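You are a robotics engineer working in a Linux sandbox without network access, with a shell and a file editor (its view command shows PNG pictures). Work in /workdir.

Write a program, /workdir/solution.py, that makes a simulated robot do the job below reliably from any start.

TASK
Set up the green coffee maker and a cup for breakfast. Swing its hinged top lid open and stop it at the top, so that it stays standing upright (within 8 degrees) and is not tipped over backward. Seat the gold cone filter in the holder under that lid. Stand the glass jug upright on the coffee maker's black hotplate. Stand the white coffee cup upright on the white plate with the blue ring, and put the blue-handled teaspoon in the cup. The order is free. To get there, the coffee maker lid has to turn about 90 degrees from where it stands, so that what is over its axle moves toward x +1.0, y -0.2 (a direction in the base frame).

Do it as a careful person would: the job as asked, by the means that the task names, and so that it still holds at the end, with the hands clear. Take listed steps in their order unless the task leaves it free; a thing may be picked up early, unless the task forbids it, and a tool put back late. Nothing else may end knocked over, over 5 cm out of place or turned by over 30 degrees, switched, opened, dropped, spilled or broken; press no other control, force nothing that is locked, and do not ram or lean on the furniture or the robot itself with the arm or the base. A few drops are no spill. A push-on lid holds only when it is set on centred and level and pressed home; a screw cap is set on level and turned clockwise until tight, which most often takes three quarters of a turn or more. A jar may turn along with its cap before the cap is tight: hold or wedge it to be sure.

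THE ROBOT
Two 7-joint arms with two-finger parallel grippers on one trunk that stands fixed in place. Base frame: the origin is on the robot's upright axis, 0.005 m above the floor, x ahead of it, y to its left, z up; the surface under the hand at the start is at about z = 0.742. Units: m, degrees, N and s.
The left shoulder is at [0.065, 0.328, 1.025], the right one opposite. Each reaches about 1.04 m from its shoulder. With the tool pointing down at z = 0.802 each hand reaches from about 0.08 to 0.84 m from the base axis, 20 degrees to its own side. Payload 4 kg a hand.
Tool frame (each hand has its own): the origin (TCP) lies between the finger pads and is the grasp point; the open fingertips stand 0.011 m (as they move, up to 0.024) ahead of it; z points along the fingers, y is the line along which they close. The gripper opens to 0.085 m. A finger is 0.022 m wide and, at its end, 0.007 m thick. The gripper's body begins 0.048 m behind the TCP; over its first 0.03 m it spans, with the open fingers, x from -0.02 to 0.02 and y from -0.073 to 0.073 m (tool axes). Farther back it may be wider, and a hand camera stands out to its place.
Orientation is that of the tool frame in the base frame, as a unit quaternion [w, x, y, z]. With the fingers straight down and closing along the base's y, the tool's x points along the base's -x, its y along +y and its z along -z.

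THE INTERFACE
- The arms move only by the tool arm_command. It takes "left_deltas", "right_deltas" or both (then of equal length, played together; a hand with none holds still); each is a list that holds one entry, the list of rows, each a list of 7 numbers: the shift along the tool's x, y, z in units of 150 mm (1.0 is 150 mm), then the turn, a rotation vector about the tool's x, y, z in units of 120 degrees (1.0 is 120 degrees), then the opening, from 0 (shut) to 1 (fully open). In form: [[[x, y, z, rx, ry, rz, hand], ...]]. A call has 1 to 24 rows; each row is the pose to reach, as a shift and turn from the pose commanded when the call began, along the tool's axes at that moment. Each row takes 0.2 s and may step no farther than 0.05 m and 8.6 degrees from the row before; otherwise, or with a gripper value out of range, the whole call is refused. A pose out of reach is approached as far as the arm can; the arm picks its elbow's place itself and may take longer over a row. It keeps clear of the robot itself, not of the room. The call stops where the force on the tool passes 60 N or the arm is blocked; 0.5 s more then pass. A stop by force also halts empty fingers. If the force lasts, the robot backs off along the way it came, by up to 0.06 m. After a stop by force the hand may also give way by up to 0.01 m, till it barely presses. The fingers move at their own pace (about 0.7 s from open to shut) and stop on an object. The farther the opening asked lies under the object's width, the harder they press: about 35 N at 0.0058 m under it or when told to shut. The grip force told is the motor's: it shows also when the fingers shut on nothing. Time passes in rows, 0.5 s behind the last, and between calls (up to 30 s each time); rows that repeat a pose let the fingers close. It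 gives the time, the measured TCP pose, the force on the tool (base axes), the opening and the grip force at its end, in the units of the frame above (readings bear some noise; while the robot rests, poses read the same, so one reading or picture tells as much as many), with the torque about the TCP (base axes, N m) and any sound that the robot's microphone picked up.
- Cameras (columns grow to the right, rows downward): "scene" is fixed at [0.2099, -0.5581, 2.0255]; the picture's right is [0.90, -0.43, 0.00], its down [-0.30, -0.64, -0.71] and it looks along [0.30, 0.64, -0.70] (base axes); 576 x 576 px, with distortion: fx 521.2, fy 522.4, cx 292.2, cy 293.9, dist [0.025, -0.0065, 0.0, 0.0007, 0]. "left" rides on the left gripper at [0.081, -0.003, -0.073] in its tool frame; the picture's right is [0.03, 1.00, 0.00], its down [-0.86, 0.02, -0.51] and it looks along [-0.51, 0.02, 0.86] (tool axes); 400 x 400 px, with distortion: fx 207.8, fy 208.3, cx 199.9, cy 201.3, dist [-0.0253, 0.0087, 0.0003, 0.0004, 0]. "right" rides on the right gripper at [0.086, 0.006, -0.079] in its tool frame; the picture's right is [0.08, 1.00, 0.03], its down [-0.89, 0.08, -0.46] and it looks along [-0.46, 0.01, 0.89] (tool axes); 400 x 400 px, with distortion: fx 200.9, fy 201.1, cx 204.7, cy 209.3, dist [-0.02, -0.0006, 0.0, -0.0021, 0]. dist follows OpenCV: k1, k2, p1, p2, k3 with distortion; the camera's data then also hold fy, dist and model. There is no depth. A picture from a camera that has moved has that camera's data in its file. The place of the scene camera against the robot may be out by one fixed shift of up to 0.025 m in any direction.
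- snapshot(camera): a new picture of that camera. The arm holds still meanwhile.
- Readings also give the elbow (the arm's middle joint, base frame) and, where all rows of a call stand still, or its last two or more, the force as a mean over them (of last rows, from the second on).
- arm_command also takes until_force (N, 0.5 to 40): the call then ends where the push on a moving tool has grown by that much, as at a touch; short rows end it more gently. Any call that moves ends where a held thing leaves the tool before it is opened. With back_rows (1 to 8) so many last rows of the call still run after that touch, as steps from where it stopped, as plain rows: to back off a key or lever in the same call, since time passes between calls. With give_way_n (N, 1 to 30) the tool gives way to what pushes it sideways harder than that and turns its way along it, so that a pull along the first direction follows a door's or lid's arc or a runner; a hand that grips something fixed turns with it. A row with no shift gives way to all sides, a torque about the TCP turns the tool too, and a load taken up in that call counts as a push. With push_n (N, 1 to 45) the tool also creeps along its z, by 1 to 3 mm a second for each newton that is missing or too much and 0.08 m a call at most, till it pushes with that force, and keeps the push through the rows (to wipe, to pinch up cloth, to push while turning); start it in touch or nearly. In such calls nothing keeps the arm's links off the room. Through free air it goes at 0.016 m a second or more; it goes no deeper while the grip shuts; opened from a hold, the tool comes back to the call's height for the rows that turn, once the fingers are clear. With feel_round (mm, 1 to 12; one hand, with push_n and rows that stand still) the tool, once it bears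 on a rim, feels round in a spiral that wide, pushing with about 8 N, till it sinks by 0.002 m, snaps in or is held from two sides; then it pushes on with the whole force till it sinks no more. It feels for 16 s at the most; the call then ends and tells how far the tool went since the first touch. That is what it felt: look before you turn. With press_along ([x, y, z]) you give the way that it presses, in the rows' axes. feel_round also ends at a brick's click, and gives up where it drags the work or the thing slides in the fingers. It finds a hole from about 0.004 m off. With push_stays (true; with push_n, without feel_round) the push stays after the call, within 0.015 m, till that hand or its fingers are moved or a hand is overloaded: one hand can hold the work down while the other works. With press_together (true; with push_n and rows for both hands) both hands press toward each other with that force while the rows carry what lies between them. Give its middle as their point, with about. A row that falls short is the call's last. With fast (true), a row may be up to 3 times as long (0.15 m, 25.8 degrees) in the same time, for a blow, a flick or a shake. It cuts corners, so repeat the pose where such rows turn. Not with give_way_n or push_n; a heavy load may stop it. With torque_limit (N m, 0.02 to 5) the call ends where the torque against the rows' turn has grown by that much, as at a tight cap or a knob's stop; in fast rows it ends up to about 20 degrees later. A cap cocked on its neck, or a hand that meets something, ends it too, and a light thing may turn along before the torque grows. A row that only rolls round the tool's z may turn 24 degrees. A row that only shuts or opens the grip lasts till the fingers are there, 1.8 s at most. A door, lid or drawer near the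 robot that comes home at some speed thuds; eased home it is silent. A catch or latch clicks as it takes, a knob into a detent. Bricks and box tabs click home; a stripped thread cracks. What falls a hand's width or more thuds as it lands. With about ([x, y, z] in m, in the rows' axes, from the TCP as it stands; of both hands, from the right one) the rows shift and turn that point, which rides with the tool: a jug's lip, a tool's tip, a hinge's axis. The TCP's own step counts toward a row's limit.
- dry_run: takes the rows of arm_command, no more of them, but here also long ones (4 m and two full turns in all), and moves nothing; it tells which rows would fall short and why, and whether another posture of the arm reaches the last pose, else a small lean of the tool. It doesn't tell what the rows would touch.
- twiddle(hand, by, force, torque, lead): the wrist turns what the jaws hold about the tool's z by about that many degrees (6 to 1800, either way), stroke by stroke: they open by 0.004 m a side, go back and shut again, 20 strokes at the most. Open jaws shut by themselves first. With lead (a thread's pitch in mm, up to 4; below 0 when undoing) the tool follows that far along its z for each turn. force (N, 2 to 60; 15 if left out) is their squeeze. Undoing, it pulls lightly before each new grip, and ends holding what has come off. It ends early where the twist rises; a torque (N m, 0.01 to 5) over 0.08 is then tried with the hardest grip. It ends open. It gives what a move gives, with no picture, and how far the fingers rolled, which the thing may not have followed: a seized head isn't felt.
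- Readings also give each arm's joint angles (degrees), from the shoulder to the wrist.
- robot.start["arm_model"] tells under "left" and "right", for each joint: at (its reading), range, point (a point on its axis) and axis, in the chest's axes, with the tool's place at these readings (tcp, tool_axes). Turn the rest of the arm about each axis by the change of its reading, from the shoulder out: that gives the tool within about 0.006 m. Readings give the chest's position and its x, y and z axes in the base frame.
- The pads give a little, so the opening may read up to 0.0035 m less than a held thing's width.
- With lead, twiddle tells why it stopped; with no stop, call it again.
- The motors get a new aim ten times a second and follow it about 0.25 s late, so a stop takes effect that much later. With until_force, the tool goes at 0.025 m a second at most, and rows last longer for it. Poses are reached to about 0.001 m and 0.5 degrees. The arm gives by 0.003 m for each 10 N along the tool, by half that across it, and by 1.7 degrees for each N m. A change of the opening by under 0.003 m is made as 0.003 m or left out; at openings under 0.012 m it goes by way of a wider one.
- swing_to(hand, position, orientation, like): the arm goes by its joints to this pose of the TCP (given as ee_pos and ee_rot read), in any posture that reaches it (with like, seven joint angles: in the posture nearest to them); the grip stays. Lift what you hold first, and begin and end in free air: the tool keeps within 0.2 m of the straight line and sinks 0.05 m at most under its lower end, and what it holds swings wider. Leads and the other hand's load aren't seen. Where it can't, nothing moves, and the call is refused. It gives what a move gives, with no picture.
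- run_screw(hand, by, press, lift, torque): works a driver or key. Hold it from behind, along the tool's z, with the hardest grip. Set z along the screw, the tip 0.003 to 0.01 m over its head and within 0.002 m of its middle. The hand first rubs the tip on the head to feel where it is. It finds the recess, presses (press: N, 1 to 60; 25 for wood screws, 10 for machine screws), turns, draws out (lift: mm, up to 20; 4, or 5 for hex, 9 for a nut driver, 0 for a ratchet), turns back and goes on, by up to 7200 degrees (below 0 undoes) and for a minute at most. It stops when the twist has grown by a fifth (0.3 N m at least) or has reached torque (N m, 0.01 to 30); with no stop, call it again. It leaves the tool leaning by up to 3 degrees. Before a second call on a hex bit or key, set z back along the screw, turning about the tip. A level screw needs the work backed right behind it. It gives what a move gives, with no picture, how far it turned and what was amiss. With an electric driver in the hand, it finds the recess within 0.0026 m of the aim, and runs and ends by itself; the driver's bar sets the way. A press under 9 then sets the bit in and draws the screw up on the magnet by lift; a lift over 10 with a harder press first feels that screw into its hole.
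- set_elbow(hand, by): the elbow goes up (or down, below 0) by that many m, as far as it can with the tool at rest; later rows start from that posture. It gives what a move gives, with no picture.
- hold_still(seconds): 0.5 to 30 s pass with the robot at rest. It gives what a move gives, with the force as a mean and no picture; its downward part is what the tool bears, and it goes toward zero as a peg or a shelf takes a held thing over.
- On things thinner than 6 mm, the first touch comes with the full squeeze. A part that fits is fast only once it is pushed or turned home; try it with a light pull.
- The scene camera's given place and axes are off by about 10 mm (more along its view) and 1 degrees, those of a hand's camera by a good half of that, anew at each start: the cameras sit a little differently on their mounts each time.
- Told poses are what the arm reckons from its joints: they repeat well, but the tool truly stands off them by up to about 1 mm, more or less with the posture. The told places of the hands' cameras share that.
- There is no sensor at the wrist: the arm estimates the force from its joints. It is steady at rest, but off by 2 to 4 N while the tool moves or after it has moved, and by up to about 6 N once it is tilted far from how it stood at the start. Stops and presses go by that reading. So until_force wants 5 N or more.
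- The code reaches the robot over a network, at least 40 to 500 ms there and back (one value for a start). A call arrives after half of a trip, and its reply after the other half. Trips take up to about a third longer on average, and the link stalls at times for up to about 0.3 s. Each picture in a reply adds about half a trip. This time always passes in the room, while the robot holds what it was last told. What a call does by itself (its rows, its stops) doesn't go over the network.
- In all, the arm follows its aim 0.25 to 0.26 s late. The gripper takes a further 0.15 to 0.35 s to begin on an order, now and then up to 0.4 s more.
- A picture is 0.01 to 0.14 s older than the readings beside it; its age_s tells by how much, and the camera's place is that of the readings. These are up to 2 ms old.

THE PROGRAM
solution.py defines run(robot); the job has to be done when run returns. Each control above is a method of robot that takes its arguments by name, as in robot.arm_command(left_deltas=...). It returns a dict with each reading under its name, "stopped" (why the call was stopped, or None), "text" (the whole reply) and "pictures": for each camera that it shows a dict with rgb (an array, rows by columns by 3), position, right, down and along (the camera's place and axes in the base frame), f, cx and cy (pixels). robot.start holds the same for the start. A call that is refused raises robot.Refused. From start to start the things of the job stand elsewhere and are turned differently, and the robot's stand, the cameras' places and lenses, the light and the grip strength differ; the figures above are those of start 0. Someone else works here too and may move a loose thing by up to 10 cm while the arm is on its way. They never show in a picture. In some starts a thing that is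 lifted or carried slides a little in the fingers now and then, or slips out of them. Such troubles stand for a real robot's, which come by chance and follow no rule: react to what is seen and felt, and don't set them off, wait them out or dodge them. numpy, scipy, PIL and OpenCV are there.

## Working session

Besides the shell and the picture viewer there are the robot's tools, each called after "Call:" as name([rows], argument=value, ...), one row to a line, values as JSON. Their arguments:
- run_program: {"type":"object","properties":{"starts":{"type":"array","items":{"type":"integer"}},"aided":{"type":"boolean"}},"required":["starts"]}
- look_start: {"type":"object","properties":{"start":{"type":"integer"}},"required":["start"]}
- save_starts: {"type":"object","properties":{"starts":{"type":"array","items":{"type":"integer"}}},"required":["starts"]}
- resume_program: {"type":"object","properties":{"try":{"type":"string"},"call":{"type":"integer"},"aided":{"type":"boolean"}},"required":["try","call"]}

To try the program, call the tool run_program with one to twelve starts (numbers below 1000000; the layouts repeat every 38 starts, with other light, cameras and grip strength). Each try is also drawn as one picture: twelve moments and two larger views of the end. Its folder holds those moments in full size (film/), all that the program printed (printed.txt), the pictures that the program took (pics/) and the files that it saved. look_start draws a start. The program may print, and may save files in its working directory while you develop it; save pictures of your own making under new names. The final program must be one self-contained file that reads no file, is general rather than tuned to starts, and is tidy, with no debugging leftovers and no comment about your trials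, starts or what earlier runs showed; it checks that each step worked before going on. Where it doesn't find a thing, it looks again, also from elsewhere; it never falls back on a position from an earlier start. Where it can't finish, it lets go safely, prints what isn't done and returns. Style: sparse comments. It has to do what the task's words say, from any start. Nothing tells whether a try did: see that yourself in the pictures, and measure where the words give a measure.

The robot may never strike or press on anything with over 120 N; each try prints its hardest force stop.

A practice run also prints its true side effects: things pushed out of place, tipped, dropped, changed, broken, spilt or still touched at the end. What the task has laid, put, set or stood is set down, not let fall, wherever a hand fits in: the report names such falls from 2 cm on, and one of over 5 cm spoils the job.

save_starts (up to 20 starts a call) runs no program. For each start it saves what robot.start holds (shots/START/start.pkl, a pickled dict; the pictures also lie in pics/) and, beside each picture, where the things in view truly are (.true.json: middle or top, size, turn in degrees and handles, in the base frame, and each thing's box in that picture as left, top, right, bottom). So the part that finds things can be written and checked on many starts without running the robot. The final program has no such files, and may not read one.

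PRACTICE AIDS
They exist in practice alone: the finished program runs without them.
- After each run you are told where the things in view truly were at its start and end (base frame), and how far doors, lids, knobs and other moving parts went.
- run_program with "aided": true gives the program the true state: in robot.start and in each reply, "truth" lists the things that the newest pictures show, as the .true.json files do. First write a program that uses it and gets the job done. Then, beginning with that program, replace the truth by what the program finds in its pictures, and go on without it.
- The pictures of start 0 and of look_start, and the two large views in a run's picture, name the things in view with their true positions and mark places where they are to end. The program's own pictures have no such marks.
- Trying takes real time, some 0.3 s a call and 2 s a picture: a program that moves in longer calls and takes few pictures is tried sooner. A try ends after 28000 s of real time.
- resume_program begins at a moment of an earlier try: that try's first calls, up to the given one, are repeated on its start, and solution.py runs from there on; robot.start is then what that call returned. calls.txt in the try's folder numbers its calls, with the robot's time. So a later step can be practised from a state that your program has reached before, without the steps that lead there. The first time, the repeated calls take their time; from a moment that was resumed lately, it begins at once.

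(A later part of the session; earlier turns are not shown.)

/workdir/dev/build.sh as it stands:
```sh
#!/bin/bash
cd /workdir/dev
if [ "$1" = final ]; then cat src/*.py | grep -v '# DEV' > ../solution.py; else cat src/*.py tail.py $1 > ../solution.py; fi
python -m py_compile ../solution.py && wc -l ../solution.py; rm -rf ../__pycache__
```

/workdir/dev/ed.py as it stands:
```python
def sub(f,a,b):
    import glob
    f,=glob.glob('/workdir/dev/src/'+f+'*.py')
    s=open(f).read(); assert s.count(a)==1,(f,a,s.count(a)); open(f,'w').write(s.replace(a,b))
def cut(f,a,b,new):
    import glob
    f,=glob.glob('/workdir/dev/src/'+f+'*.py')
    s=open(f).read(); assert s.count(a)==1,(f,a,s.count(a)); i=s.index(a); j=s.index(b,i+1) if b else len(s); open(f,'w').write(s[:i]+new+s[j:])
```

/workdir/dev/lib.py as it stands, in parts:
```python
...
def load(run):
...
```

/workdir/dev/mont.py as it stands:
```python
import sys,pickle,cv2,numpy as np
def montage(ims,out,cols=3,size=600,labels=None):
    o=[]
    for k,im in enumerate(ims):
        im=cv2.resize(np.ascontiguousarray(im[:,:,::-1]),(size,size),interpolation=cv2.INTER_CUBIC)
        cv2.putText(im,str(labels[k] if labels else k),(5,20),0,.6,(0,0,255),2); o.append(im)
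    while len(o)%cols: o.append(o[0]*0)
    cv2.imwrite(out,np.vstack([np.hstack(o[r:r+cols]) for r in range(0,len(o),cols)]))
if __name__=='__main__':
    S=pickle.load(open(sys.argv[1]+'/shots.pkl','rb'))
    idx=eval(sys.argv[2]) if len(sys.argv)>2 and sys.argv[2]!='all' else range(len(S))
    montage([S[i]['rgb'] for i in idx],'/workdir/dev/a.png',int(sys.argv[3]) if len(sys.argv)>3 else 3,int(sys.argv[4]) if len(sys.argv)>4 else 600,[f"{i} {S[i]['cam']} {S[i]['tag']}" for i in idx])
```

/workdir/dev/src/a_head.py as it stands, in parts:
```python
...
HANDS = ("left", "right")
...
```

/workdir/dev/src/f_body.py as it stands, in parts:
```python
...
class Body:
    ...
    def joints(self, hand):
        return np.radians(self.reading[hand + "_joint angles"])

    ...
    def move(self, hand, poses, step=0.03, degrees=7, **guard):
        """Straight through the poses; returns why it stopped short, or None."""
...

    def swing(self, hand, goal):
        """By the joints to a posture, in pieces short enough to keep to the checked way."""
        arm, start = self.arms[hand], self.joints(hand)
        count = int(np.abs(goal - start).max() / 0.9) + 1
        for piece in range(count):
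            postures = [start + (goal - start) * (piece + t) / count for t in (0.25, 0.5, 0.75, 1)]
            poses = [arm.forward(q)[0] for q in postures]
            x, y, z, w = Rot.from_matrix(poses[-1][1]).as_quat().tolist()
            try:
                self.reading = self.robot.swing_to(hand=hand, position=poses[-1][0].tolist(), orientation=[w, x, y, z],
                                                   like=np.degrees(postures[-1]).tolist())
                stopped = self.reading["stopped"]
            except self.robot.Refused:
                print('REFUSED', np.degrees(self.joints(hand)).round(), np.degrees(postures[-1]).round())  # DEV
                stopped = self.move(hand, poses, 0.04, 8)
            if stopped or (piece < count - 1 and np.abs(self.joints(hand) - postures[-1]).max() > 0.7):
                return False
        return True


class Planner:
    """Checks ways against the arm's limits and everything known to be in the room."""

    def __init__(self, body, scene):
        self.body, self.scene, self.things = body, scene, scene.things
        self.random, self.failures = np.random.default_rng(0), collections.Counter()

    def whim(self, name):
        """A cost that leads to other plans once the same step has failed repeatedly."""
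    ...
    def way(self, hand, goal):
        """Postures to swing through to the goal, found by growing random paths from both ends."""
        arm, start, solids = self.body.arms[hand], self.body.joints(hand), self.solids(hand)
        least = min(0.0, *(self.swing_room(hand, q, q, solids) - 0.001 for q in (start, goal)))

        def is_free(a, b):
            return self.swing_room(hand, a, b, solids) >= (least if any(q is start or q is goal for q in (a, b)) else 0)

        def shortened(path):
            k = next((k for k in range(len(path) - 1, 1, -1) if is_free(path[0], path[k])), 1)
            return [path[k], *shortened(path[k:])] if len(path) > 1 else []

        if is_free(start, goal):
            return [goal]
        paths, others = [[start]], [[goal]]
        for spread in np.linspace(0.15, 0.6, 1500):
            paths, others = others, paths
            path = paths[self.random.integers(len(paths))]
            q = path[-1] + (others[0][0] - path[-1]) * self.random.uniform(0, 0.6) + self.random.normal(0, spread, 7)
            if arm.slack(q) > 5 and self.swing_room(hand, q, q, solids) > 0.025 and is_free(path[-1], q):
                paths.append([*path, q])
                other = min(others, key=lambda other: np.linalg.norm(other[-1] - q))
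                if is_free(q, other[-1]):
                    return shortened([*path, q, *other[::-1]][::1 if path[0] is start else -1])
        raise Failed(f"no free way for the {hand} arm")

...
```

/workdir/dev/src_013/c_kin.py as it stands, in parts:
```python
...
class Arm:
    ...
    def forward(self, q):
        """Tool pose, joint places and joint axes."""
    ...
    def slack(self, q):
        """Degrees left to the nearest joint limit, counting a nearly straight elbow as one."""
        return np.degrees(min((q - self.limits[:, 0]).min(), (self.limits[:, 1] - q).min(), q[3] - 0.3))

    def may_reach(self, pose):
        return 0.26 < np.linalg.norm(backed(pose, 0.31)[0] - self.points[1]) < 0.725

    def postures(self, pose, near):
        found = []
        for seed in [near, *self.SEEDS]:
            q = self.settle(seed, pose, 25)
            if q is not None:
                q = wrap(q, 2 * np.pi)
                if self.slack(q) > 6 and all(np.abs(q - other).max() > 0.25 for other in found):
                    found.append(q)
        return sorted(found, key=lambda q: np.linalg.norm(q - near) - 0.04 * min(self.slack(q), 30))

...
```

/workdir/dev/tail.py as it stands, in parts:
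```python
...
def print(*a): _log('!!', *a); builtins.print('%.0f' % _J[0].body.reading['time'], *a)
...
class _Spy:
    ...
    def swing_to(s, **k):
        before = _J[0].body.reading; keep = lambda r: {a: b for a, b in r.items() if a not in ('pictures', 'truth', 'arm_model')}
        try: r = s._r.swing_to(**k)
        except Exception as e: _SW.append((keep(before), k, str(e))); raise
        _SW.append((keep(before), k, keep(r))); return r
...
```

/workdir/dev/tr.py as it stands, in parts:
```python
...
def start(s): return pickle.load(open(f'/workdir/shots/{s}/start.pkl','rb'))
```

```bash
cd /workdir/dev && cat lib.py | head -40 && ./build.sh && python - <<'E'
import sys; sys.path.insert(0,'/workdir')
import pickle, numpy as np, glob
from lib import *
np.set_printoptions(linewidth=200,suppress=True,precision=3)
st=pickle.load(open(sorted(glob.glob('../shots/*/start.pkl'))[0],'rb'))
arms={h:Arm(st['arm_model'][h],np.array(st['chest position']),st['chest axes']) for h in HANDS}
print(arms['left'].points)
R=[]
for run in sorted(glob.glob('../runs/017*')):
    for b,k,a in pickle.load(open(run+'/swings.pkl','rb')):
        h=k['hand']; like=np.array(k['like'])
        d=-1 if isinstance(a,str) else np.abs(np.array(a[h+'_joint angles'])-like).max()
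        J=arms[h].forward(np.radians(like))[1]
        R.append((d,h[0],J[3],J[5],like))
R.sort(key=lambda r:abs(r[2][1]))
for r in R[:40]: print('%.0f'%r[0],r[1],r[2],r[3],r[4].round())
print()
for r in R:
    if r[0]>12 or r[0]<0: print('%.0f'%r[0],r[1],r[2],r[3],r[4].round())
E
```

```text
import glob,pickle
for f in sorted(glob.glob('/workdir/dev/src/*.py')): exec(compile(open(f).read(),f,'exec'))
def from_quat(q): return Rot.from_quat([q[1],q[2],q[3],q[0]]).as_matrix()
def load_old(run):
    S=pickle.load(open(run+'/shots.pkl','rb')); M={k:np.zeros(6) for k in ('left','right','scene')}
    V=[]
    for s in S:
        c=s['cam']; l=s['last']
        V.append(View(s,c,M[c]) if c=='scene' else View(s,c,M[c],(np.array(l[c+'_ee_pos']),from_quat(l[c+'_ee_rot'])),l[c+'_grip_width']))
    return V
import os,builtins,io,contextlib
def load(run):
    run='/workdir/runs/'+run
    S=pickle.load(open(run+'/shots.pkl','rb')); M={k:Thing(name=k,mount=np.zeros(6),tint=None) for k in ('left','right','scene')}
    V=[]
    for s in S:
        v=View.__new__(View); vars(v).update(s); v.rgb=v.rgb.astype(np.float32); v.camera=M[v.cam]; v.maps=None; V.append(v)
        for h,(pose,w) in v.hands.items():
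            if h!=v.cam: v.hide_balls(placed(hand_balls(w),pose))
    f=run+'/cal2.pkl'
    if not os.path.exists(f):
        n=[v.tag in('start','survey') for v in V].index(False)
        z=calibrate(V[:n],.9)
        pickle.dump((M,z),open(f,'wb'))
    m,z=pickle.load(open(f,'rb'))
    for k in M: vars(M[k]).update(vars(m[k]))
    return V,z
RUNS=[os.path.basename(os.path.dirname(f)) for f in sorted(glob.glob('/workdir/runs/0[01][71]_start*/shots.pkl'))]
def true_things(v):
    t=v.truth; o={}; sc=t['side plate']['size'][0]/.183 if 'side plate' in t else 1
    h=t.get('coffee maker hotplate'); l=t.get('coffee maker lid')
    if h and l:
        o['maker']=standing(np.array(h['top'])-UP*.03,bearing(np.array(l['pivot'])-h['top']),lid=l['now'],size=1)
        o['lid']=Thing(pose=lid_pose(o['maker'],l['now']),size=1)
    for n,k in (('jug','coffee jug'),('filter','coffee filter'),('cup','coffee cup'),('plate','side plate'),('spoon','teaspoon')):
        x=t.get(k)
        if not x or x['tilt']>3: continue
        p=at(x['centre'],x['centre'][2]-x['size'][2]/2); s=x['size']
        if n in('jug','cup'): p=p-heading(x['yaw'])*(s[0]-s[1])/2*(.9 if n=='cup' else 1)
        o[n]=standing(p,x['yaw'],size=sc if n in('cup','plate','spoon') else 1)
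1689 ../solution.py
[[0.06  0.33  0.896]
 [0.065 0.328 1.025]
 [0.109 0.435 1.201]
 [0.142 0.541 1.38 ]
 [0.294 0.404 1.42 ]
 [0.374 0.336 1.439]
 [0.374 0.336 1.271]]
1 r [ 0.165 -0.027  1.298] [0.136 0.271 1.203] [  72.   50.  -24.   62. -122. -109.  -11.]
3 r [ 0.256 -0.033  1.25 ] [0.142 0.243 1.153] [ 58.  58. -54.  72. -65. -79.  73.]
0 r [ 0.164 -0.044  1.316] [0.155 0.242 1.186] [  71.   47.  -19.   70. -117.  -80.   -8.]
1 r [ 0.16  -0.061  1.333] [0.179 0.208 1.172] [  71.   43.  -12.   79. -112.  -51.   -4.]
2 l [0.283 0.116 1.31 ] [ 0.455 -0.147  1.284] [ 45.  48. -14.  48.  36.  82. -83.]
4 r [ 0.2   -0.118  1.361] [ 0.509 -0.082  1.315] [-127.  -36. -131.   73.  -24.   57.  -13.]
2 r [ 0.323 -0.124  1.282] [ 0.632 -0.083  1.324] [-145.  -52. -132.   39.  -41.   92.   32.]
1 r [ 0.318 -0.125  1.286] [ 0.628 -0.09   1.325] [ 40.  51.  54.  44. -44.  91.  37.]
4 r [ 0.318 -0.128  1.29 ] [ 0.628 -0.089  1.324] [ 39.  50.  51.  44. -42.  90.  33.]
1 r [ 0.306 -0.134  1.304] [ 0.619 -0.108  1.325] [ 40.  48.  50.  50. -37.  87.  12.]
2 r [ 0.308 -0.135  1.303] [ 0.621 -0.109  1.325] [ 40.  48.  50.  49. -36.  87.  11.]
2 r [ 0.309 -0.136  1.303] [ 0.622 -0.109  1.325] [ 39.  48.  50.  49. -36.  87.  11.]
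3 r [ 0.257 -0.147  1.349] [0.282 0.134 1.211] [ 44.  40. -35.  84. -53. -37.  58.]
1 r [ 0.192 -0.156  1.385] [0.281 0.115 1.253] [ 54.  31. -15.  85. -67. -27.  -3.]
2 r [ 0.166 -0.158  1.394] [0.111 0.073 1.189] [ 60.  29. -32. 108. -74. -94.  49.]
2 r [ 0.248 -0.167  1.365] [0.139 0.066 1.185] [ 43.  37. -54. 108. -60. -99.  54.]
1 r [ 0.343 -0.169  1.291] [ 0.636 -0.058  1.325] [ 31.  50.  19.  34.  -8.  93. -65.]
0 r [ 0.346 -0.169  1.288] [ 0.638 -0.059  1.325] [ 30.  51.  20.  34.  -8.  94. -65.]
3 r [ 0.222 -0.171  1.379] [0.209 0.089 1.203] [ 46.  33. -37.  99. -53. -50.  71.]
1 r [ 0.344 -0.172  1.292] [ 0.635 -0.058  1.325] [ 30.  50.  17.  35.  -6.  93. -65.]
1 r [ 0.343 -0.174  1.294] [ 0.634 -0.057  1.325] [ 30.  50.  16.  35.  -5.  93. -65.]
0 r [ 0.343 -0.175  1.295] [ 0.633 -0.058  1.325] [ 30.  50.  15.  36.  -4.  92. -66.]
4 r [ 0.248 -0.177  1.369] [0.129 0.041 1.176] [ 41.  36. -56. 113. -58. -98.  51.]
0 r [ 0.22  -0.191  1.388] [ 0.507 -0.084  1.315] [ 43.  30.  23.  76.  -2.  53. -30.]
0 l [0.193 0.192 1.399] [ 0.375 -0.057  1.336] [ 48.  27.  -5.  75. -15.  59. -32.]
0 r [ 0.225 -0.2    1.389] [ 0.508 -0.119  1.278] [ 40.  30.  24.  83.  -2.  51. -28.]
3 l [0.218 0.203 1.394] [ 0.116 -0.071  1.278] [  41.   30.  -61.   99. -109.  -83.   66.]
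1 r [ 0.144 -0.206  1.418] [0.141 0.007 1.187] [ 58.  21. -24. 119. -73. -85.  42.]
3 r [ 0.189 -0.208  1.406] [0.208 0.076 1.271] [ 45.  26. -35.  95. -68. -93.  51.]
2 r [ 0.305 -0.215  1.347] [0.514 0.017 1.315] [ 26.  40. -24.  59.  40.  80. -91.]
2 l [-0.05   0.225  1.417] [0.092 0.506 1.428] [-46. -21.  19. 109. -48.  99.  94.]
1 r [ 0.173 -0.227  1.417] [ 0.435 -0.123  1.278] [ 44.  21.  21.  97.  -3.  44. -14.]
0 r [ 0.162 -0.229  1.421] [ 0.467 -0.227  1.496] [ 48.  19.  54.  64. -23.  84. -26.]
1 l [-0.058  0.229  1.416] [0.092 0.506 1.428] [-43. -22.  21. 109. -47.  97.  93.]
1 r [ 0.172 -0.234  1.419] [ 0.473 -0.236  1.51 ] [ 44.  20.  52.  60. -25.  87. -26.]
2 r [ 0.172 -0.234  1.419] [ 0.473 -0.236  1.51 ] [ 44.  20.  52.  60. -25.  87. -26.]
3 r [ 0.165 -0.235  1.421] [ 0.468 -0.226  1.507] [ 45.  19.  51.  61. -26.  85.  -7.]
1 r [ 0.221 -0.236  1.402] [ 0.175 -0.004  1.196] [ 33.  27. -51. 118. -58. -85.  48.]
5 r [ 0.22  -0.238  1.403] [ 0.529 -0.177  1.397] [  32.   26.   23.   67.  162.  -55. -166.]
1 l [0.2   0.242 1.412] [ 0.189 -0.043  1.278] [  35.   24.  -50.  101. -111.  -63.   80.]

-1 r [ 0.105 -0.294  1.442] [ 0.223 -0.051  1.28 ] [ 44.   8. -17. 113. -35. -55.  45.]
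-1 r [ 0.08  -0.319  1.445] [ 0.311 -0.107  1.432] [ 42.   3.   1.  89. -24. -14.  47.]
-1 r [ 0.027 -0.373  1.442] [ 0.209 -0.128  1.367] [ 47.  -7.  -5. 111. -29. -28.  39.]
30 r [ 0.255 -0.548  1.327] [ 0.447 -0.308  1.26 ] [129. -45.  92. 107.  41. -23.   6.]
43 r [ 0.28  -0.579  1.283] [ 0.401 -0.29   1.265] [130. -53.  77. 114.   6. -20.  45.]
17 r [-0.059 -0.675  1.234] [ 0.136 -0.523  1.428] [ 70. -61.  27. 106.  27.  73.   3.]
19 r [-0.05  -0.681  1.229] [ 0.136 -0.523  1.428] [ 72. -61.  26. 106.  29.  74.   1.]
24 l [-0.059  0.684  1.218] [0.092 0.506 1.428] [ 71. -63.  18. 108.  32.  77. -10.]
23 r [-0.029 -0.692  1.22 ] [ 0.136 -0.523  1.428] [ 75. -63.  24. 106.  32.  76.  -3.]
182 l [-0.038  0.694  1.213] [0.092 0.505 1.428] [-102.   64. -162.  108. -142.  -80.  166.]
25 r [-0.022 -0.695  1.218] [ 0.136 -0.523  1.428] [ 76. -63.  23. 106.  33.  77.  -5.]
```

```bash
cd /workdir/dev && cat > t14.py <<'E'
import pickle, numpy as np, glob
from lib import *
np.set_printoptions(linewidth=200,suppress=True,precision=3)
st=pickle.load(open(sorted(glob.glob('../shots/*/start.pkl'))[0],'rb'))
arms={h:Arm(st['arm_model'][h],np.array(st['chest position']),st['chest axes']) for h in HANDS}
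R=[]
for run in sorted(glob.glob('../runs/*/swings.pkl')):
    for b,k,a in pickle.load(open(run,'rb')):
        h=k['hand']; like=np.array(k['like'])
        d=-1 if isinstance(a,str) else np.abs(np.array(a[h+'_joint angles'])-like).max()
        P,J,_=arms[h].forward(np.radians(like))
        R.append((d,h[0],J[3],J[5],P[0],like,np.array(b[h+'_joint angles'])))
def show(rs):
    for r in rs: print('%4.0f'%r[0],r[1],r[2],r[3],r[4],r[5].round(),r[6].round())
    print()
if __name__=='__main__':
    show(sorted(R,key=lambda r:r[2][2])[:16])
    show(sorted(R,key=lambda r:r[2][2]-r[4][2])[:25])
    show(sorted(R,key=lambda r:-abs(r[2][1]))[:12])
E
python t14.py
```

```text
   1 l [0.109 0.748 1.043] [0.405 0.845 1.093] [0.554 0.592 0.993] [-82.  88. -98.  63.  23.  81. 144.] [-67.  61. -77.  59.  24.  77. 133.]
  10 l [-0.05   0.736  1.048] [0.23  0.655 1.168] [0.352 0.395 1.052] [ 74. -88.  64. 119.  24.  64.  51.] [ 47. -55.  29. 109.   9.  67.  19.]
   2 r [ 0.159 -0.738  1.061] [ 0.461 -0.683  0.995] [ 0.491 -0.376  0.971] [102. -86. 103.  89.  -3.  74.  59.] [ 61. -60.  72.  98. -14.  73.  61.]
   0 l [-0.109  0.708  1.101] [0.192 0.649 1.172] [0.313 0.389 1.056] [ 65. -80.  69. 122.  13.  63.  63.] [ 38. -50.  32. 109.  -0.  66.  30.]
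   1 l [0.024 0.74  1.113] [0.329 0.813 1.137] [0.462 0.558 1.023] [-93.  79. -91.  79.  12.  78.  82.] [-143.   48. -142.  107.   -3.   66.   37.]
   0 l [-0.12   0.698  1.122] [0.188 0.653 1.162] [0.31  0.393 1.046] [-114.   77. -105.  120.   11.   62.   70.] [-143.   48. -143.  107.   -3.   67.   36.]
   0 l [-0.086  0.704  1.153] [0.223 0.648 1.162] [0.386 0.412 1.046] [-110.   73. -100.  118.   10.   50.   69.] [-142.   49. -143.  107.   -2.   66.   36.]
   9 r [-0.033 -0.71   1.181] [ 0.262 -0.729  1.286] [ 0.397 -0.467  1.191] [ 75. -69.  69.  93.   2.  75.  43.] [100. -88. 101.  80.  -1.  85.  57.]
   1 l [0.034 0.718 1.187] [0.297 0.547 1.171] [0.42  0.287 1.055] [ 85. -68.  78. 126.   8.  36.  65.] [ 51. -55.  57. 118.  -6.  53.  60.]
   0 l [-0.043  0.693  1.212] [0.261 0.618 1.177] [0.379 0.356 1.061] [ 73. -64.  83. 121.  -3.  52.  82.] [ 45. -53.  60. 115. -12.  61.  68.]
 182 l [-0.038  0.694  1.213] [0.092 0.505 1.428] [0.3  0.36 1.25] [-102.   64. -162.  108. -142.  -80.  166.] [ -76.   47. -136.   95. -136.  -77.  157.]
  25 r [-0.022 -0.695  1.218] [ 0.136 -0.523  1.428] [ 0.33 -0.36  1.25] [ 76. -63.  23. 106.  33.  77.  -5.] [ 63. -39.  19.  97.  27.  70. -35.]
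  24 l [-0.059  0.684  1.218] [0.092 0.506 1.428] [0.3  0.36 1.25] [ 71. -63.  18. 108.  32.  77. -10.] [ 55. -35.  10.  95.  22.  83. -55.]
  23 r [-0.029 -0.692  1.22 ] [ 0.136 -0.523  1.428] [ 0.33 -0.36  1.25] [ 75. -63.  24. 106.  32.  76.  -3.] [ 40. -44.   3. 122.  41.  38. -31.]
  19 r [-0.05  -0.681  1.229] [ 0.136 -0.523  1.428] [ 0.33 -0.36  1.25] [ 72. -61.  26. 106.  29.  74.   1.] [ 99. -50.  57. 110.  33.  24.   3.]
   2 l [0.194 0.672 1.231] [0.503 0.719 1.267] [0.62  0.562 1.028] [-67.  61. -79.  59.  25.  77. 132.] [-52.  35. -59.  55.  27.  74. 121.]

   1 r [-0.076 -0.479  1.394] [ 0.199 -0.361  1.491] [ 0.447 -0.181  1.536] [ 46. -29.  23.  99. -45.  16. -22.] [ 40.  -7.   7.  92. -95. -32. -74.]
   1 l [0.001 0.367 1.44 ] [0.234 0.159 1.468] [0.497 0.003 1.517] [ 28.  -9. -13.  94. -69. -11.  72.] [ 32.   6. -39.  86. -93. -52.  80.]
   4 r [ 0.051 -0.359  1.445] [ 0.284 -0.154  1.391] [ 0.564 -0.082  1.502] [ 62.  -4.  22. 104. -37. -40.  51.] [ 34.  20. -10.  74. -66. -40.  72.]
  -1 r [ 0.08  -0.319  1.445] [ 0.311 -0.107  1.432] [0.559 0.071 1.487] [ 42.   3.   1.  89. -24. -14.  47.] [ 47. -25.  18.  98.  -7.  27.  35.]
   3 r [ 0.024 -0.37   1.442] [ 0.283 -0.194  1.474] [ 0.593 -0.193  1.482] [ 42.  -7.   9.  92. -95. -33. -74.] [  38.   14.   -5.   84. -145.  -82. -125.]
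   1 r [ 0.033 -0.355  1.444] [ 0.265 -0.144  1.421] [0.517 0.025 1.483] [ 35.  -5.  -6.  99. -25. -17.  47.] [ 42. -28.  15. 102. -10.  24.  38.]
 182 l [-0.038  0.694  1.213] [0.092 0.505 1.428] [0.3  0.36 1.25] [-102.   64. -162.  108. -142.  -80.  166.] [ -76.   47. -136.   95. -136.  -77.  157.]
  43 r [ 0.28  -0.579  1.283] [ 0.401 -0.29   1.265] [ 0.587 -0.048  1.319] [130. -53.  77. 114.   6. -20.  45.] [105. -30.  81. 120.  -4.   1.  36.]
   1 r [-0.053 -0.463  1.408] [ 0.208 -0.31   1.494] [ 0.454 -0.13   1.442] [ 48. -25.  18.  98.  -8.  26.  36.] [ 54. -53.  35. 106.   9.  66.  24.]
  25 r [-0.022 -0.695  1.218] [ 0.136 -0.523  1.428] [ 0.33 -0.36  1.25] [ 76. -63.  23. 106.  33.  77.  -5.] [ 63. -39.  19.  97.  27.  70. -35.]
   2 l [-0.101  0.399  1.408] [0.2   0.341 1.478] [0.458 0.173 1.44 ] [ 22. -25.  12. 101. -46.  30.  65.] [ 29.  -9. -12.  94. -70. -11.  73.]
  24 l [-0.059  0.684  1.218] [0.092 0.506 1.428] [0.3  0.36 1.25] [ 71. -63.  18. 108.  32.  77. -10.] [ 55. -35.  10.  95.  22.  83. -55.]
  23 r [-0.029 -0.692  1.22 ] [ 0.136 -0.523  1.428] [ 0.33 -0.36  1.25] [ 75. -63.  24. 106.  32.  76.  -3.] [ 40. -44.   3. 122.  41.  38. -31.]
   1 r [-0.08  -0.464  1.398] [ 0.189 -0.321  1.476] [ 0.442 -0.149  1.426] [ 42. -28.  15. 103. -11.  24.  38.] [ 50. -50.  37. 106.   4.  66.  30.]
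  19 r [-0.05  -0.681  1.229] [ 0.136 -0.523  1.428] [ 0.33 -0.36  1.25] [ 72. -61.  26. 106.  29.  74.   1.] [ 99. -50.  57. 110.  33.  24.   3.]
   2 r [-0.068 -0.501  1.387] [ 0.171 -0.307  1.449] [ 0.395 -0.097  1.407] [ 52. -31.  14. 109.  -8.  20.  30.] [ 56. -54.  34. 106.  12.  67.  20.]
   2 r [ 0.103 -0.305  1.443] [ 0.312 -0.089  1.35 ] [ 0.587 -0.002  1.461] [ 36.   7.  -8. 100. -35. -47.  42.] [ 36.  25. -22.  67. -67. -51.  81.]
   1 l [-0.103  0.657  1.233] [0.092 0.506 1.428] [0.3  0.36 1.25] [ 63. -61.  22. 109.  25.  73.  -1.] [ 36. -23.   9. 104.  34.  64. -52.]
  17 r [-0.059 -0.675  1.234] [ 0.136 -0.523  1.428] [ 0.33 -0.36  1.25] [ 70. -61.  27. 106.  27.  73.   3.] [ 48. -42.  20. 122.  29.  35. -11.]
   2 r [ 0.235 -0.296  1.406] [ 0.532 -0.192  1.407] [ 0.781 -0.009  1.42 ] [ 13.  25.  -6.  65.  85. -18. -61.] [ 12.  27.   8.  62. 112. -58. -74.]
   5 r [ 0.281 -0.389  1.378] [ 0.398 -0.101  1.332] [0.682 0.007 1.389] [-12.  34. -76.  92. -35. -50.  67.] [ 26.  36. -50.  58. -55. -53.  90.]
   9 r [-0.033 -0.71   1.181] [ 0.262 -0.729  1.286] [ 0.397 -0.467  1.191] [ 75. -69.  69.  93.   2.  75.  43.] [100. -88. 101.  80.  -1.  85.  57.]
   4 r [ 0.225 -0.582  1.319] [ 0.334 -0.291  1.274] [ 0.571 -0.099  1.328] [ -54.   47. -107.  120.  -13.  -35.   58.] [-17.  38. -73.  89. -34. -36.  68.]
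  10 l [-0.05   0.736  1.048] [0.23  0.655 1.168] [0.352 0.395 1.052] [ 74. -88.  64. 119.  24.  64.  51.] [ 47. -55.  29. 109.   9.  67.  19.]
   1 r [-0.074 -0.487  1.392] [ 0.189 -0.321  1.438] [ 0.429 -0.131  1.391] [ 48. -30.  18. 110. -14.  18.  27.] [ 56. -54.  34. 106.  12.  67.  20.]

   1 l [0.109 0.748 1.043] [0.405 0.845 1.093] [0.554 0.592 0.993] [-82.  88. -98.  63.  23.  81. 144.] [-67.  61. -77.  59.  24.  77. 133.]
   1 l [0.024 0.74  1.113] [0.329 0.813 1.137] [0.462 0.558 1.023] [-93.  79. -91.  79.  12.  78.  82.] [-143.   48. -142.  107.   -3.   66.   37.]
   2 r [ 0.159 -0.738  1.061] [ 0.461 -0.683  0.995] [ 0.491 -0.376  0.971] [102. -86. 103.  89.  -3.  74.  59.] [ 61. -60.  72.  98. -14.  73.  61.]
  10 l [-0.05   0.736  1.048] [0.23  0.655 1.168] [0.352 0.395 1.052] [ 74. -88.  64. 119.  24.  64.  51.] [ 47. -55.  29. 109.   9.  67.  19.]
   1 l [0.034 0.718 1.187] [0.297 0.547 1.171] [0.42  0.287 1.055] [ 85. -68.  78. 126.   8.  36.  65.] [ 51. -55.  57. 118.  -6.  53.  60.]
   9 r [-0.033 -0.71   1.181] [ 0.262 -0.729  1.286] [ 0.397 -0.467  1.191] [ 75. -69.  69.  93.   2.  75.  43.] [100. -88. 101.  80.  -1.  85.  57.]
   0 l [-0.109  0.708  1.101] [0.192 0.649 1.172] [0.313 0.389 1.056] [ 65. -80.  69. 122.  13.  63.  63.] [ 38. -50.  32. 109.  -0.  66.  30.]
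   0 l [-0.086  0.704  1.153] [0.223 0.648 1.162] [0.386 0.412 1.046] [-110.   73. -100.  118.   10.   50.   69.] [-142.   49. -143.  107.   -2.   66.   36.]
   0 l [-0.12   0.698  1.122] [0.188 0.653 1.162] [0.31  0.393 1.046] [-114.   77. -105.  120.   11.   62.   70.] [-143.   48. -143.  107.   -3.   67.   36.]
  25 r [-0.022 -0.695  1.218] [ 0.136 -0.523  1.428] [ 0.33 -0.36  1.25] [ 76. -63.  23. 106.  33.  77.  -5.] [ 63. -39.  19.  97.  27.  70. -35.]
 182 l [-0.038  0.694  1.213] [0.092 0.505 1.428] [0.3  0.36 1.25] [-102.   64. -162.  108. -142.  -80.  166.] [ -76.   47. -136.   95. -136.  -77.  157.]
   0 l [-0.043  0.693  1.212] [0.261 0.618 1.177] [0.379 0.356 1.061] [ 73. -64.  83. 121.  -3.  52.  82.] [ 45. -53.  60. 115. -12.  61.  68.]
```

```bash
cd /workdir/dev && cat ed.py && python - <<'E'
from ed import *
cut('f_','    def swing(self, hand, goal):','class Planner:','''    def swing(self, hand, goal):
        """By the joints to a posture, in pieces short enough to keep to the checked way."""
        start = self.joints(hand)
        count = int(np.abs(goal - start).max() / 0.9) + 1
        for piece in range(count):
            postures = [start + (goal - start) * (piece + t) / count for t in (0.25, 0.5, 0.75, 1)]
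            if self.swing_piece(hand, postures) or (piece < count - 1 and np.abs(self.joints(hand) - postures[-1]).max() > 0.7):
                return False
        return True

    def swing_piece(self, hand, postures):
        """swing_to keeps to a posture only if its elbow is over the tool, so others are reached by rows."""
        poses = [self.arms[hand].forward(q)[0] for q in postures]
        if self.arms[hand].has_elbow_up(postures[-1]):
            x, y, z, w = Rot.from_matrix(poses[-1][1]).as_quat().tolist()
            with contextlib.suppress(self.robot.Refused):
                self.reading = self.robot.swing_to(hand=hand, position=poses[-1][0].tolist(), orientation=[w, x, y, z],
                                                   like=np.degrees(postures[-1]).tolist())
                return self.reading["stopped"]
        print('ROWS', hand, self.arms[hand].has_elbow_up(postures[-1]), np.degrees(self.joints(hand)).round(), np.degrees(postures[-1]).round())  # DEV
        return self.move(hand, poses, 0.04, 8)


''')
sub('c_','''    def may_reach(''','''    def has_elbow_up(self, q):
        (tip, _), joints, _ = self.forward(q)
        return joints[3][2] > tip[2] + 0.02

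    def may_reach(''')
sub('c_','key=lambda q: np.linalg.norm(q - near) - 0.04 * min(self.slack(q), 30))','key=lambda q: np.linalg.norm(q - near) - 0.04 * min(self.slack(q), 30) - self.has_elbow_up(q))')
sub('f_','if arm.slack(q) > 5 and self.swing_room','if arm.slack(q) > 5 and arm.has_elbow_up(q) and self.swing_room')
E
sed -n '/def swing(/,/^class Planner/p' src/f_body.py | tail -5; cat t13.py; cat par.sh; cat sim.py
```

```text
def sub(f,a,b):
    import glob
    f,=glob.glob('/workdir/dev/src/'+f+'*.py')
    s=open(f).read(); assert s.count(a)==1,(f,a,s.count(a)); open(f,'w').write(s.replace(a,b))
def cut(f,a,b,new):
    import glob
    f,=glob.glob('/workdir/dev/src/'+f+'*.py')
    s=open(f).read(); assert s.count(a)==1,(f,a,s.count(a)); i=s.index(a); j=s.index(b,i+1) if b else len(s); open(f,'w').write(s[:i]+new+s[j:])
        print('ROWS', hand, self.arms[hand].has_elbow_up(postures[-1]), np.degrees(self.joints(hand)).round(), np.degrees(postures[-1]).round())  # DEV
        return self.move(hand, poses, 0.04, 8)


class Planner:
from sim import *
def scene(run,k):
    V=load2(run); v=[v for v in V if float(v.tag)<=float(k) and hasattr(v,'things')][-1]
    j=setup(int(run.split('start')[1])%38,None); j.things.update(v.things); j.scene.level=v.level; j.scene.set_lid(90); return j
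for run,k,h,g in (('014_start24',301,'left',[59,43,18,76,36,37,-74]),('016_start31',699,'left',[64,2,18,120,-35,18,43])):
    j=scene(run,k); j.body.reading[h+'_grip_width']=0.0 if '24' in run else .04
    for q in j.body.arms[h].postures(j.REST[h],Arm.SEEDS[1]):
        j.body.reading[h+'_joint angles']=np.degrees(q); T=time.time(); G=np.radians(g)
        try: w=len(j.planner.way(h,G))
        except Failed: w='none'
        print(run,np.degrees(q).round(),w,'room %.3f'%j.planner.swing_room(h,G,G,j.planner.solids(h)),'%.1fs'%(time.time()-T))
#!/bin/bash
export OMP_NUM_THREADS=1 OPENBLAS_NUM_THREADS=1
cd /workdir/dev; (python sim.py "range(0,38,2)" $1 $2 > s1.txt 2>&1 & python sim.py "range(1,38,2)" $1 $2 > s2.txt 2>&1; wait); cat s1.txt s2.txt > s.txt
# offline planner check on the true layouts, with a thing displaced
from lib import *
from tr import *
import time,sys
class R0:
    Refused=KeyError
    def __init__(s,i): s.start=start(i)
def setup(i,rng):
    j=Job(R0(i)); t=truth(i); th=true_things(Thing(truth=t)); j.things.update(th); m=th['maker']; j.scene.level=m.pose[0][2]; j.scene.unsure=set()
    x=t.get('kitchen roll'); j.things['roll']=standing(at(x['centre'],j.scene.level) if x else in_maker(m,.225,-.17,0),size=1)
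    x=t.get('washing-up liquid cap'); j.things['bottle']=standing(at(x['centre'],j.scene.level) if x else in_maker(m,.22,-.27,0),size=1)
    for h in HANDS: j.body.reading[h+'_joint angles']=np.degrees(j.body.arms[h].postures(j.REST[h],Arm.SEEDS[1])[0])
    j.scene.safe_spots=[th[n].pose[0] for n in('plate','jug','filter') if n in th]
    return j
def displace(j,name,rng,tilt=0):
    t=j.things[name]; m=j.things['maker']
    load=balls_of(name,t) if name!='plate' else np.array([(*(heading(a)[:2]*.082*t.size),.012,.01) for a in range(0,360,15)]+[(*(heading(a)[:2]*.045),.012,.03) for a in range(0,360,60)])
    S=[s for k,x in j.things.items() if k!=name for s in solids_of(k,x).values()]
    for _ in range(200):
        pose=(t.pose[0]+heading(rng.uniform(0,360))*rng.uniform(.03,.1),turn(UP,rng.uniform(-40,40))@t.pose[1])
        if tilt:
            h,R=stances_of(name,t.size,(tilt,))[rng.integers(1,25)]; pose=(pose[0]+UP*h,R@turn(UP,rng.uniform(0,360) if name=='filter' else 0 if tilt<40 else rng.choice([-62,62])))
        u,v,_=(pose[0]-m.pose[0])@m.pose[1]
        if clearance(placed(load,pose),S)>.01 and u>-.26 and -.28<v<.16: t.pose=pose; return
def play(j,names=GOALS):
    out=[]
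    def transfer(plan,routes):
        take=compose(j.things[plan.name].pose,plan.grip); z=take[1][:,2]
        out.append('%s%s%d/%d'%(plan.name[0].upper()+{.028:'rim',FULL_OPEN:'w'}.get(plan.opening,''),plan.hand[0],bearing(z),np.degrees(np.arccos(-z[2])))); j.things[plan.name].pose=plan.route.landing[-1]
    j.transfer=transfer; j.slide=lambda p:(out.append('slide'),transfer(p,None))
    for rnd in range(2):
      for n in names:
        if n=='lid':
            if rnd: continue
            p=j.planner.lift_lid(); out.append('L'+(p.hand[0] if p else ' NOLID')); j.scene.set_lid(90); continue
        for _ in range(3):
            if j.scene.done(n) or (n=='spoon' and not j.scene.done('cup')): break
            try: j.put(n)
            except Failed as e: out.append('NO-'+n); break
    return all(j.scene.done(n) for n in names),out
if __name__=='__main__':
  for i in eval(sys.argv[1]):
    for name in sys.argv[2].split(','):
      rng=np.random.default_rng(i+100*int(sys.argv[3])); j=setup(i,rng); T=time.time()
      if any(n not in j.things for n in j.scene.LOOSE): print(i,'incomplete'); break
      name,_,tilt=name.partition(':')
      if name!='none': displace(j,name,rng,int(tilt or 0))
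      l=compose(inverse(j.things['maker'].pose),j.things[name].pose) if name!='none' else None
      ok,out=play(j); print(i,name,'ok' if ok else 'FAIL',' '.join(out),'%.0fs'%(time.time()-T),l and (np.round(l[0][:2],2).tolist(),round(yaw_of(l) if not tilt else bearing(l[1][:,2]))),flush=True)
```

```bash
cd /workdir/dev && export OMP_NUM_THREADS=1 OPENBLAS_NUM_THREADS=1 && python t13.py && ./par.sh none 0 && sort -n s.txt | cut -c1-110 && ./build.sh
```

```text
014_start24 [ 44. -53.  30. 109.   6.  67.  22.] 2 room 0.036 0.2s
014_start24 [ 16. -40.  36. 109. -22.  71.  57.] 3 room 0.036 0.8s
014_start24 [-45. -22.  20. 109. -48.  98.  94.] 3 room 0.036 1.7s
014_start24 [-19. -27.  31. 109. 139. -87. -98.] 3 room 0.036 0.3s
014_start24 [-145.   47. -142.  107.   -5.   67.   39.] 2 room 0.036 0.5s
016_start31 [ 44. -53.  30. 109.   6.  67.  22.] 1 room 0.043 0.0s
016_start31 [ 16. -40.  36. 109. -22.  71.  57.] 1 room 0.043 0.0s
016_start31 [-45. -22.  20. 109. -48.  98.  94.] 1 room 0.043 0.0s
016_start31 [-19. -27.  31. 109. 139. -87. -98.] 2 room 0.043 0.2s
016_start31 [-145.   47. -142.  107.   -5.   67.   39.] 2 room 0.043 0.1s
0 none ok Jl-35/15 Jl-65/68 Lr Fl-5/44 Cwl-7/25 Sl9/19 1s None
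1 none ok Jl0/0 Jl-65/68 Lr Fl-87/44 Cwl-27/25 Sr-19/19 1s None
2 none ok Jl0/0 Jl-65/68 Lr Fl-79/44 Cwl47/25 Sr91/20 1s None
3 none ok Jl-162/14 Jl-65/68 Lr Fl-86/44 Cwl-29/25 slide Sl-9/45 Sr110/11 2s None
4 none ok Jr63/59 Lr Fl-89/44 Cwr29/25 Sr85/19 2s None
5 none ok Jl0/0 Jl-65/68 Lr Fl-62/44 Cwl-7/25 Sr111/20 1s None
6 none ok Jl-90/68 Lr Fl0/44 Cwr53/40 Sr62/19 1s None
7 none ok Jl2/15 Jl-65/68 Lr Fl-77/44 Cwl3/25 Sr100/19 3s None
8 none ok Jl177/14 Jl-65/68 Lr Fr86/44 Cwl20/25 Sl11/19 1s None
9 none ok Jl-166/14 Jl-65/68 Lr Fr78/44 Cwr102/25 Sr0/0 1s None
10 none ok Jl-169/14 Jl-65/68 Lr Fr72/44 Cwl-17/25 Sr0/0 1s None
11 none ok Jl-170/14 Jl-65/68 Lr Fl9/44 Cwl-50/25 slide Sl9/45 Sr49/12 1s None
12 none ok Jl-77/68 Lr Fl-76/44 Cwl49/25 Sr-14/19 1s None
13 none ok Jl0/0 Jl-65/68 Lr Fr82/44 Cwl-14/25 Sr7/19 1s None
14 none ok Jl0/0 Jl-65/68 Lr Fr90/44 Cwl12/40 Sr9/19 1s None
15 none ok Jl0/0 Jl-65/68 Lr Fr71/44 Cwr49/25 Sr12/19 1s None
16 none ok Jl-171/14 Jl-65/59 Lr Fl-86/44 Cwr54/25 Sr172/10 1s None
17 none ok Jl0/0 Jl-65/68 Lr Fl-4/44 Cwr30/25 Sr-64/10 1s None
18 none ok Jl0/0 Jl-65/68 Lr Fl-58/44 Crimr63/25 Sr34/19 1s None
19 none ok Jl0/0 Jl-65/68 Lr Fr63/44 Cwl-14/25 Sr7/19 1s None
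20 none ok Jl-159/14 Jl-65/68 Lr Fl19/44 Cwl29/25 Sr-13/19 1s None
21 none ok Jr95/68 Lr Fl-5/44 Cwr11/25 Sr-81/10 1s None
22 none ok Jl-144/14 Jl-65/68 Lr Fr76/44 Cwl44/25 Sr10/19 2s None
23 none ok Jl0/0 Jl-65/68 Lr Fr79/44 Cwl-11/25 Sr-2/19 1s None
24 none ok Jl-154/14 Jl-65/59 Lr Fl-7/44 Cwl-32/25 slide Sl0/45 Sr121/11 3s None
25 none ok Jl25/15 Jl-65/68 Lr Fl-9/44 Cwl12/25 Sr-7/11 2s None
26 none ok Jl-81/68 Lr Fl-80/44 Cwl18/25 Sr-4/11 1s None
27 none ok Jl-79/68 Lr Fl-107/44 Criml-3/25 Sr0/0 1s None
28 none ok Jl177/14 Jl-65/68 Lr Fl0/0 Fl-60/44 Cwl7/25 slide Sl-22/45 Sr0/0 5s None
29 none ok Jl-76/68 Lr Fl-17/44 Cwl-22/25 Sr156/19 1s None
30 none ok Jr27/59 Lr Fr83/44 Cwr85/25 Sl14/19 1s None
31 none ok Jl0/0 Jl-65/68 Lr Fl-6/44 Cwl-28/25 Sr-7/19 2s None
32 none ok Jr69/68 Lr Fl-91/44 Cwr39/25 Sr-47/29 1s None
33 none ok Jl0/0 Jl-65/68 Lr Fr66/44 Cwl6/25 Sr0/0 1s None
34 none ok Jl0/0 Jl-65/59 Lr Fl-3/44 Cwr103/25 Sr-3/19 1s None
35 none ok Jl-23/14 Jl-65/68 Lr Fl-83/44 Cwl24/25 slide Sl-15/45 Sr85/24 2s None
36 none ok Jl0/0 Jl-65/68 Lr Fr81/44 Cwl23/25 Sr-173/10 1s None
37 none ok Jl0/0 Jl-65/59 Lr Fr86/44 Cwl12/25 Sr5/19 1s None
1696 ../solution.py
```

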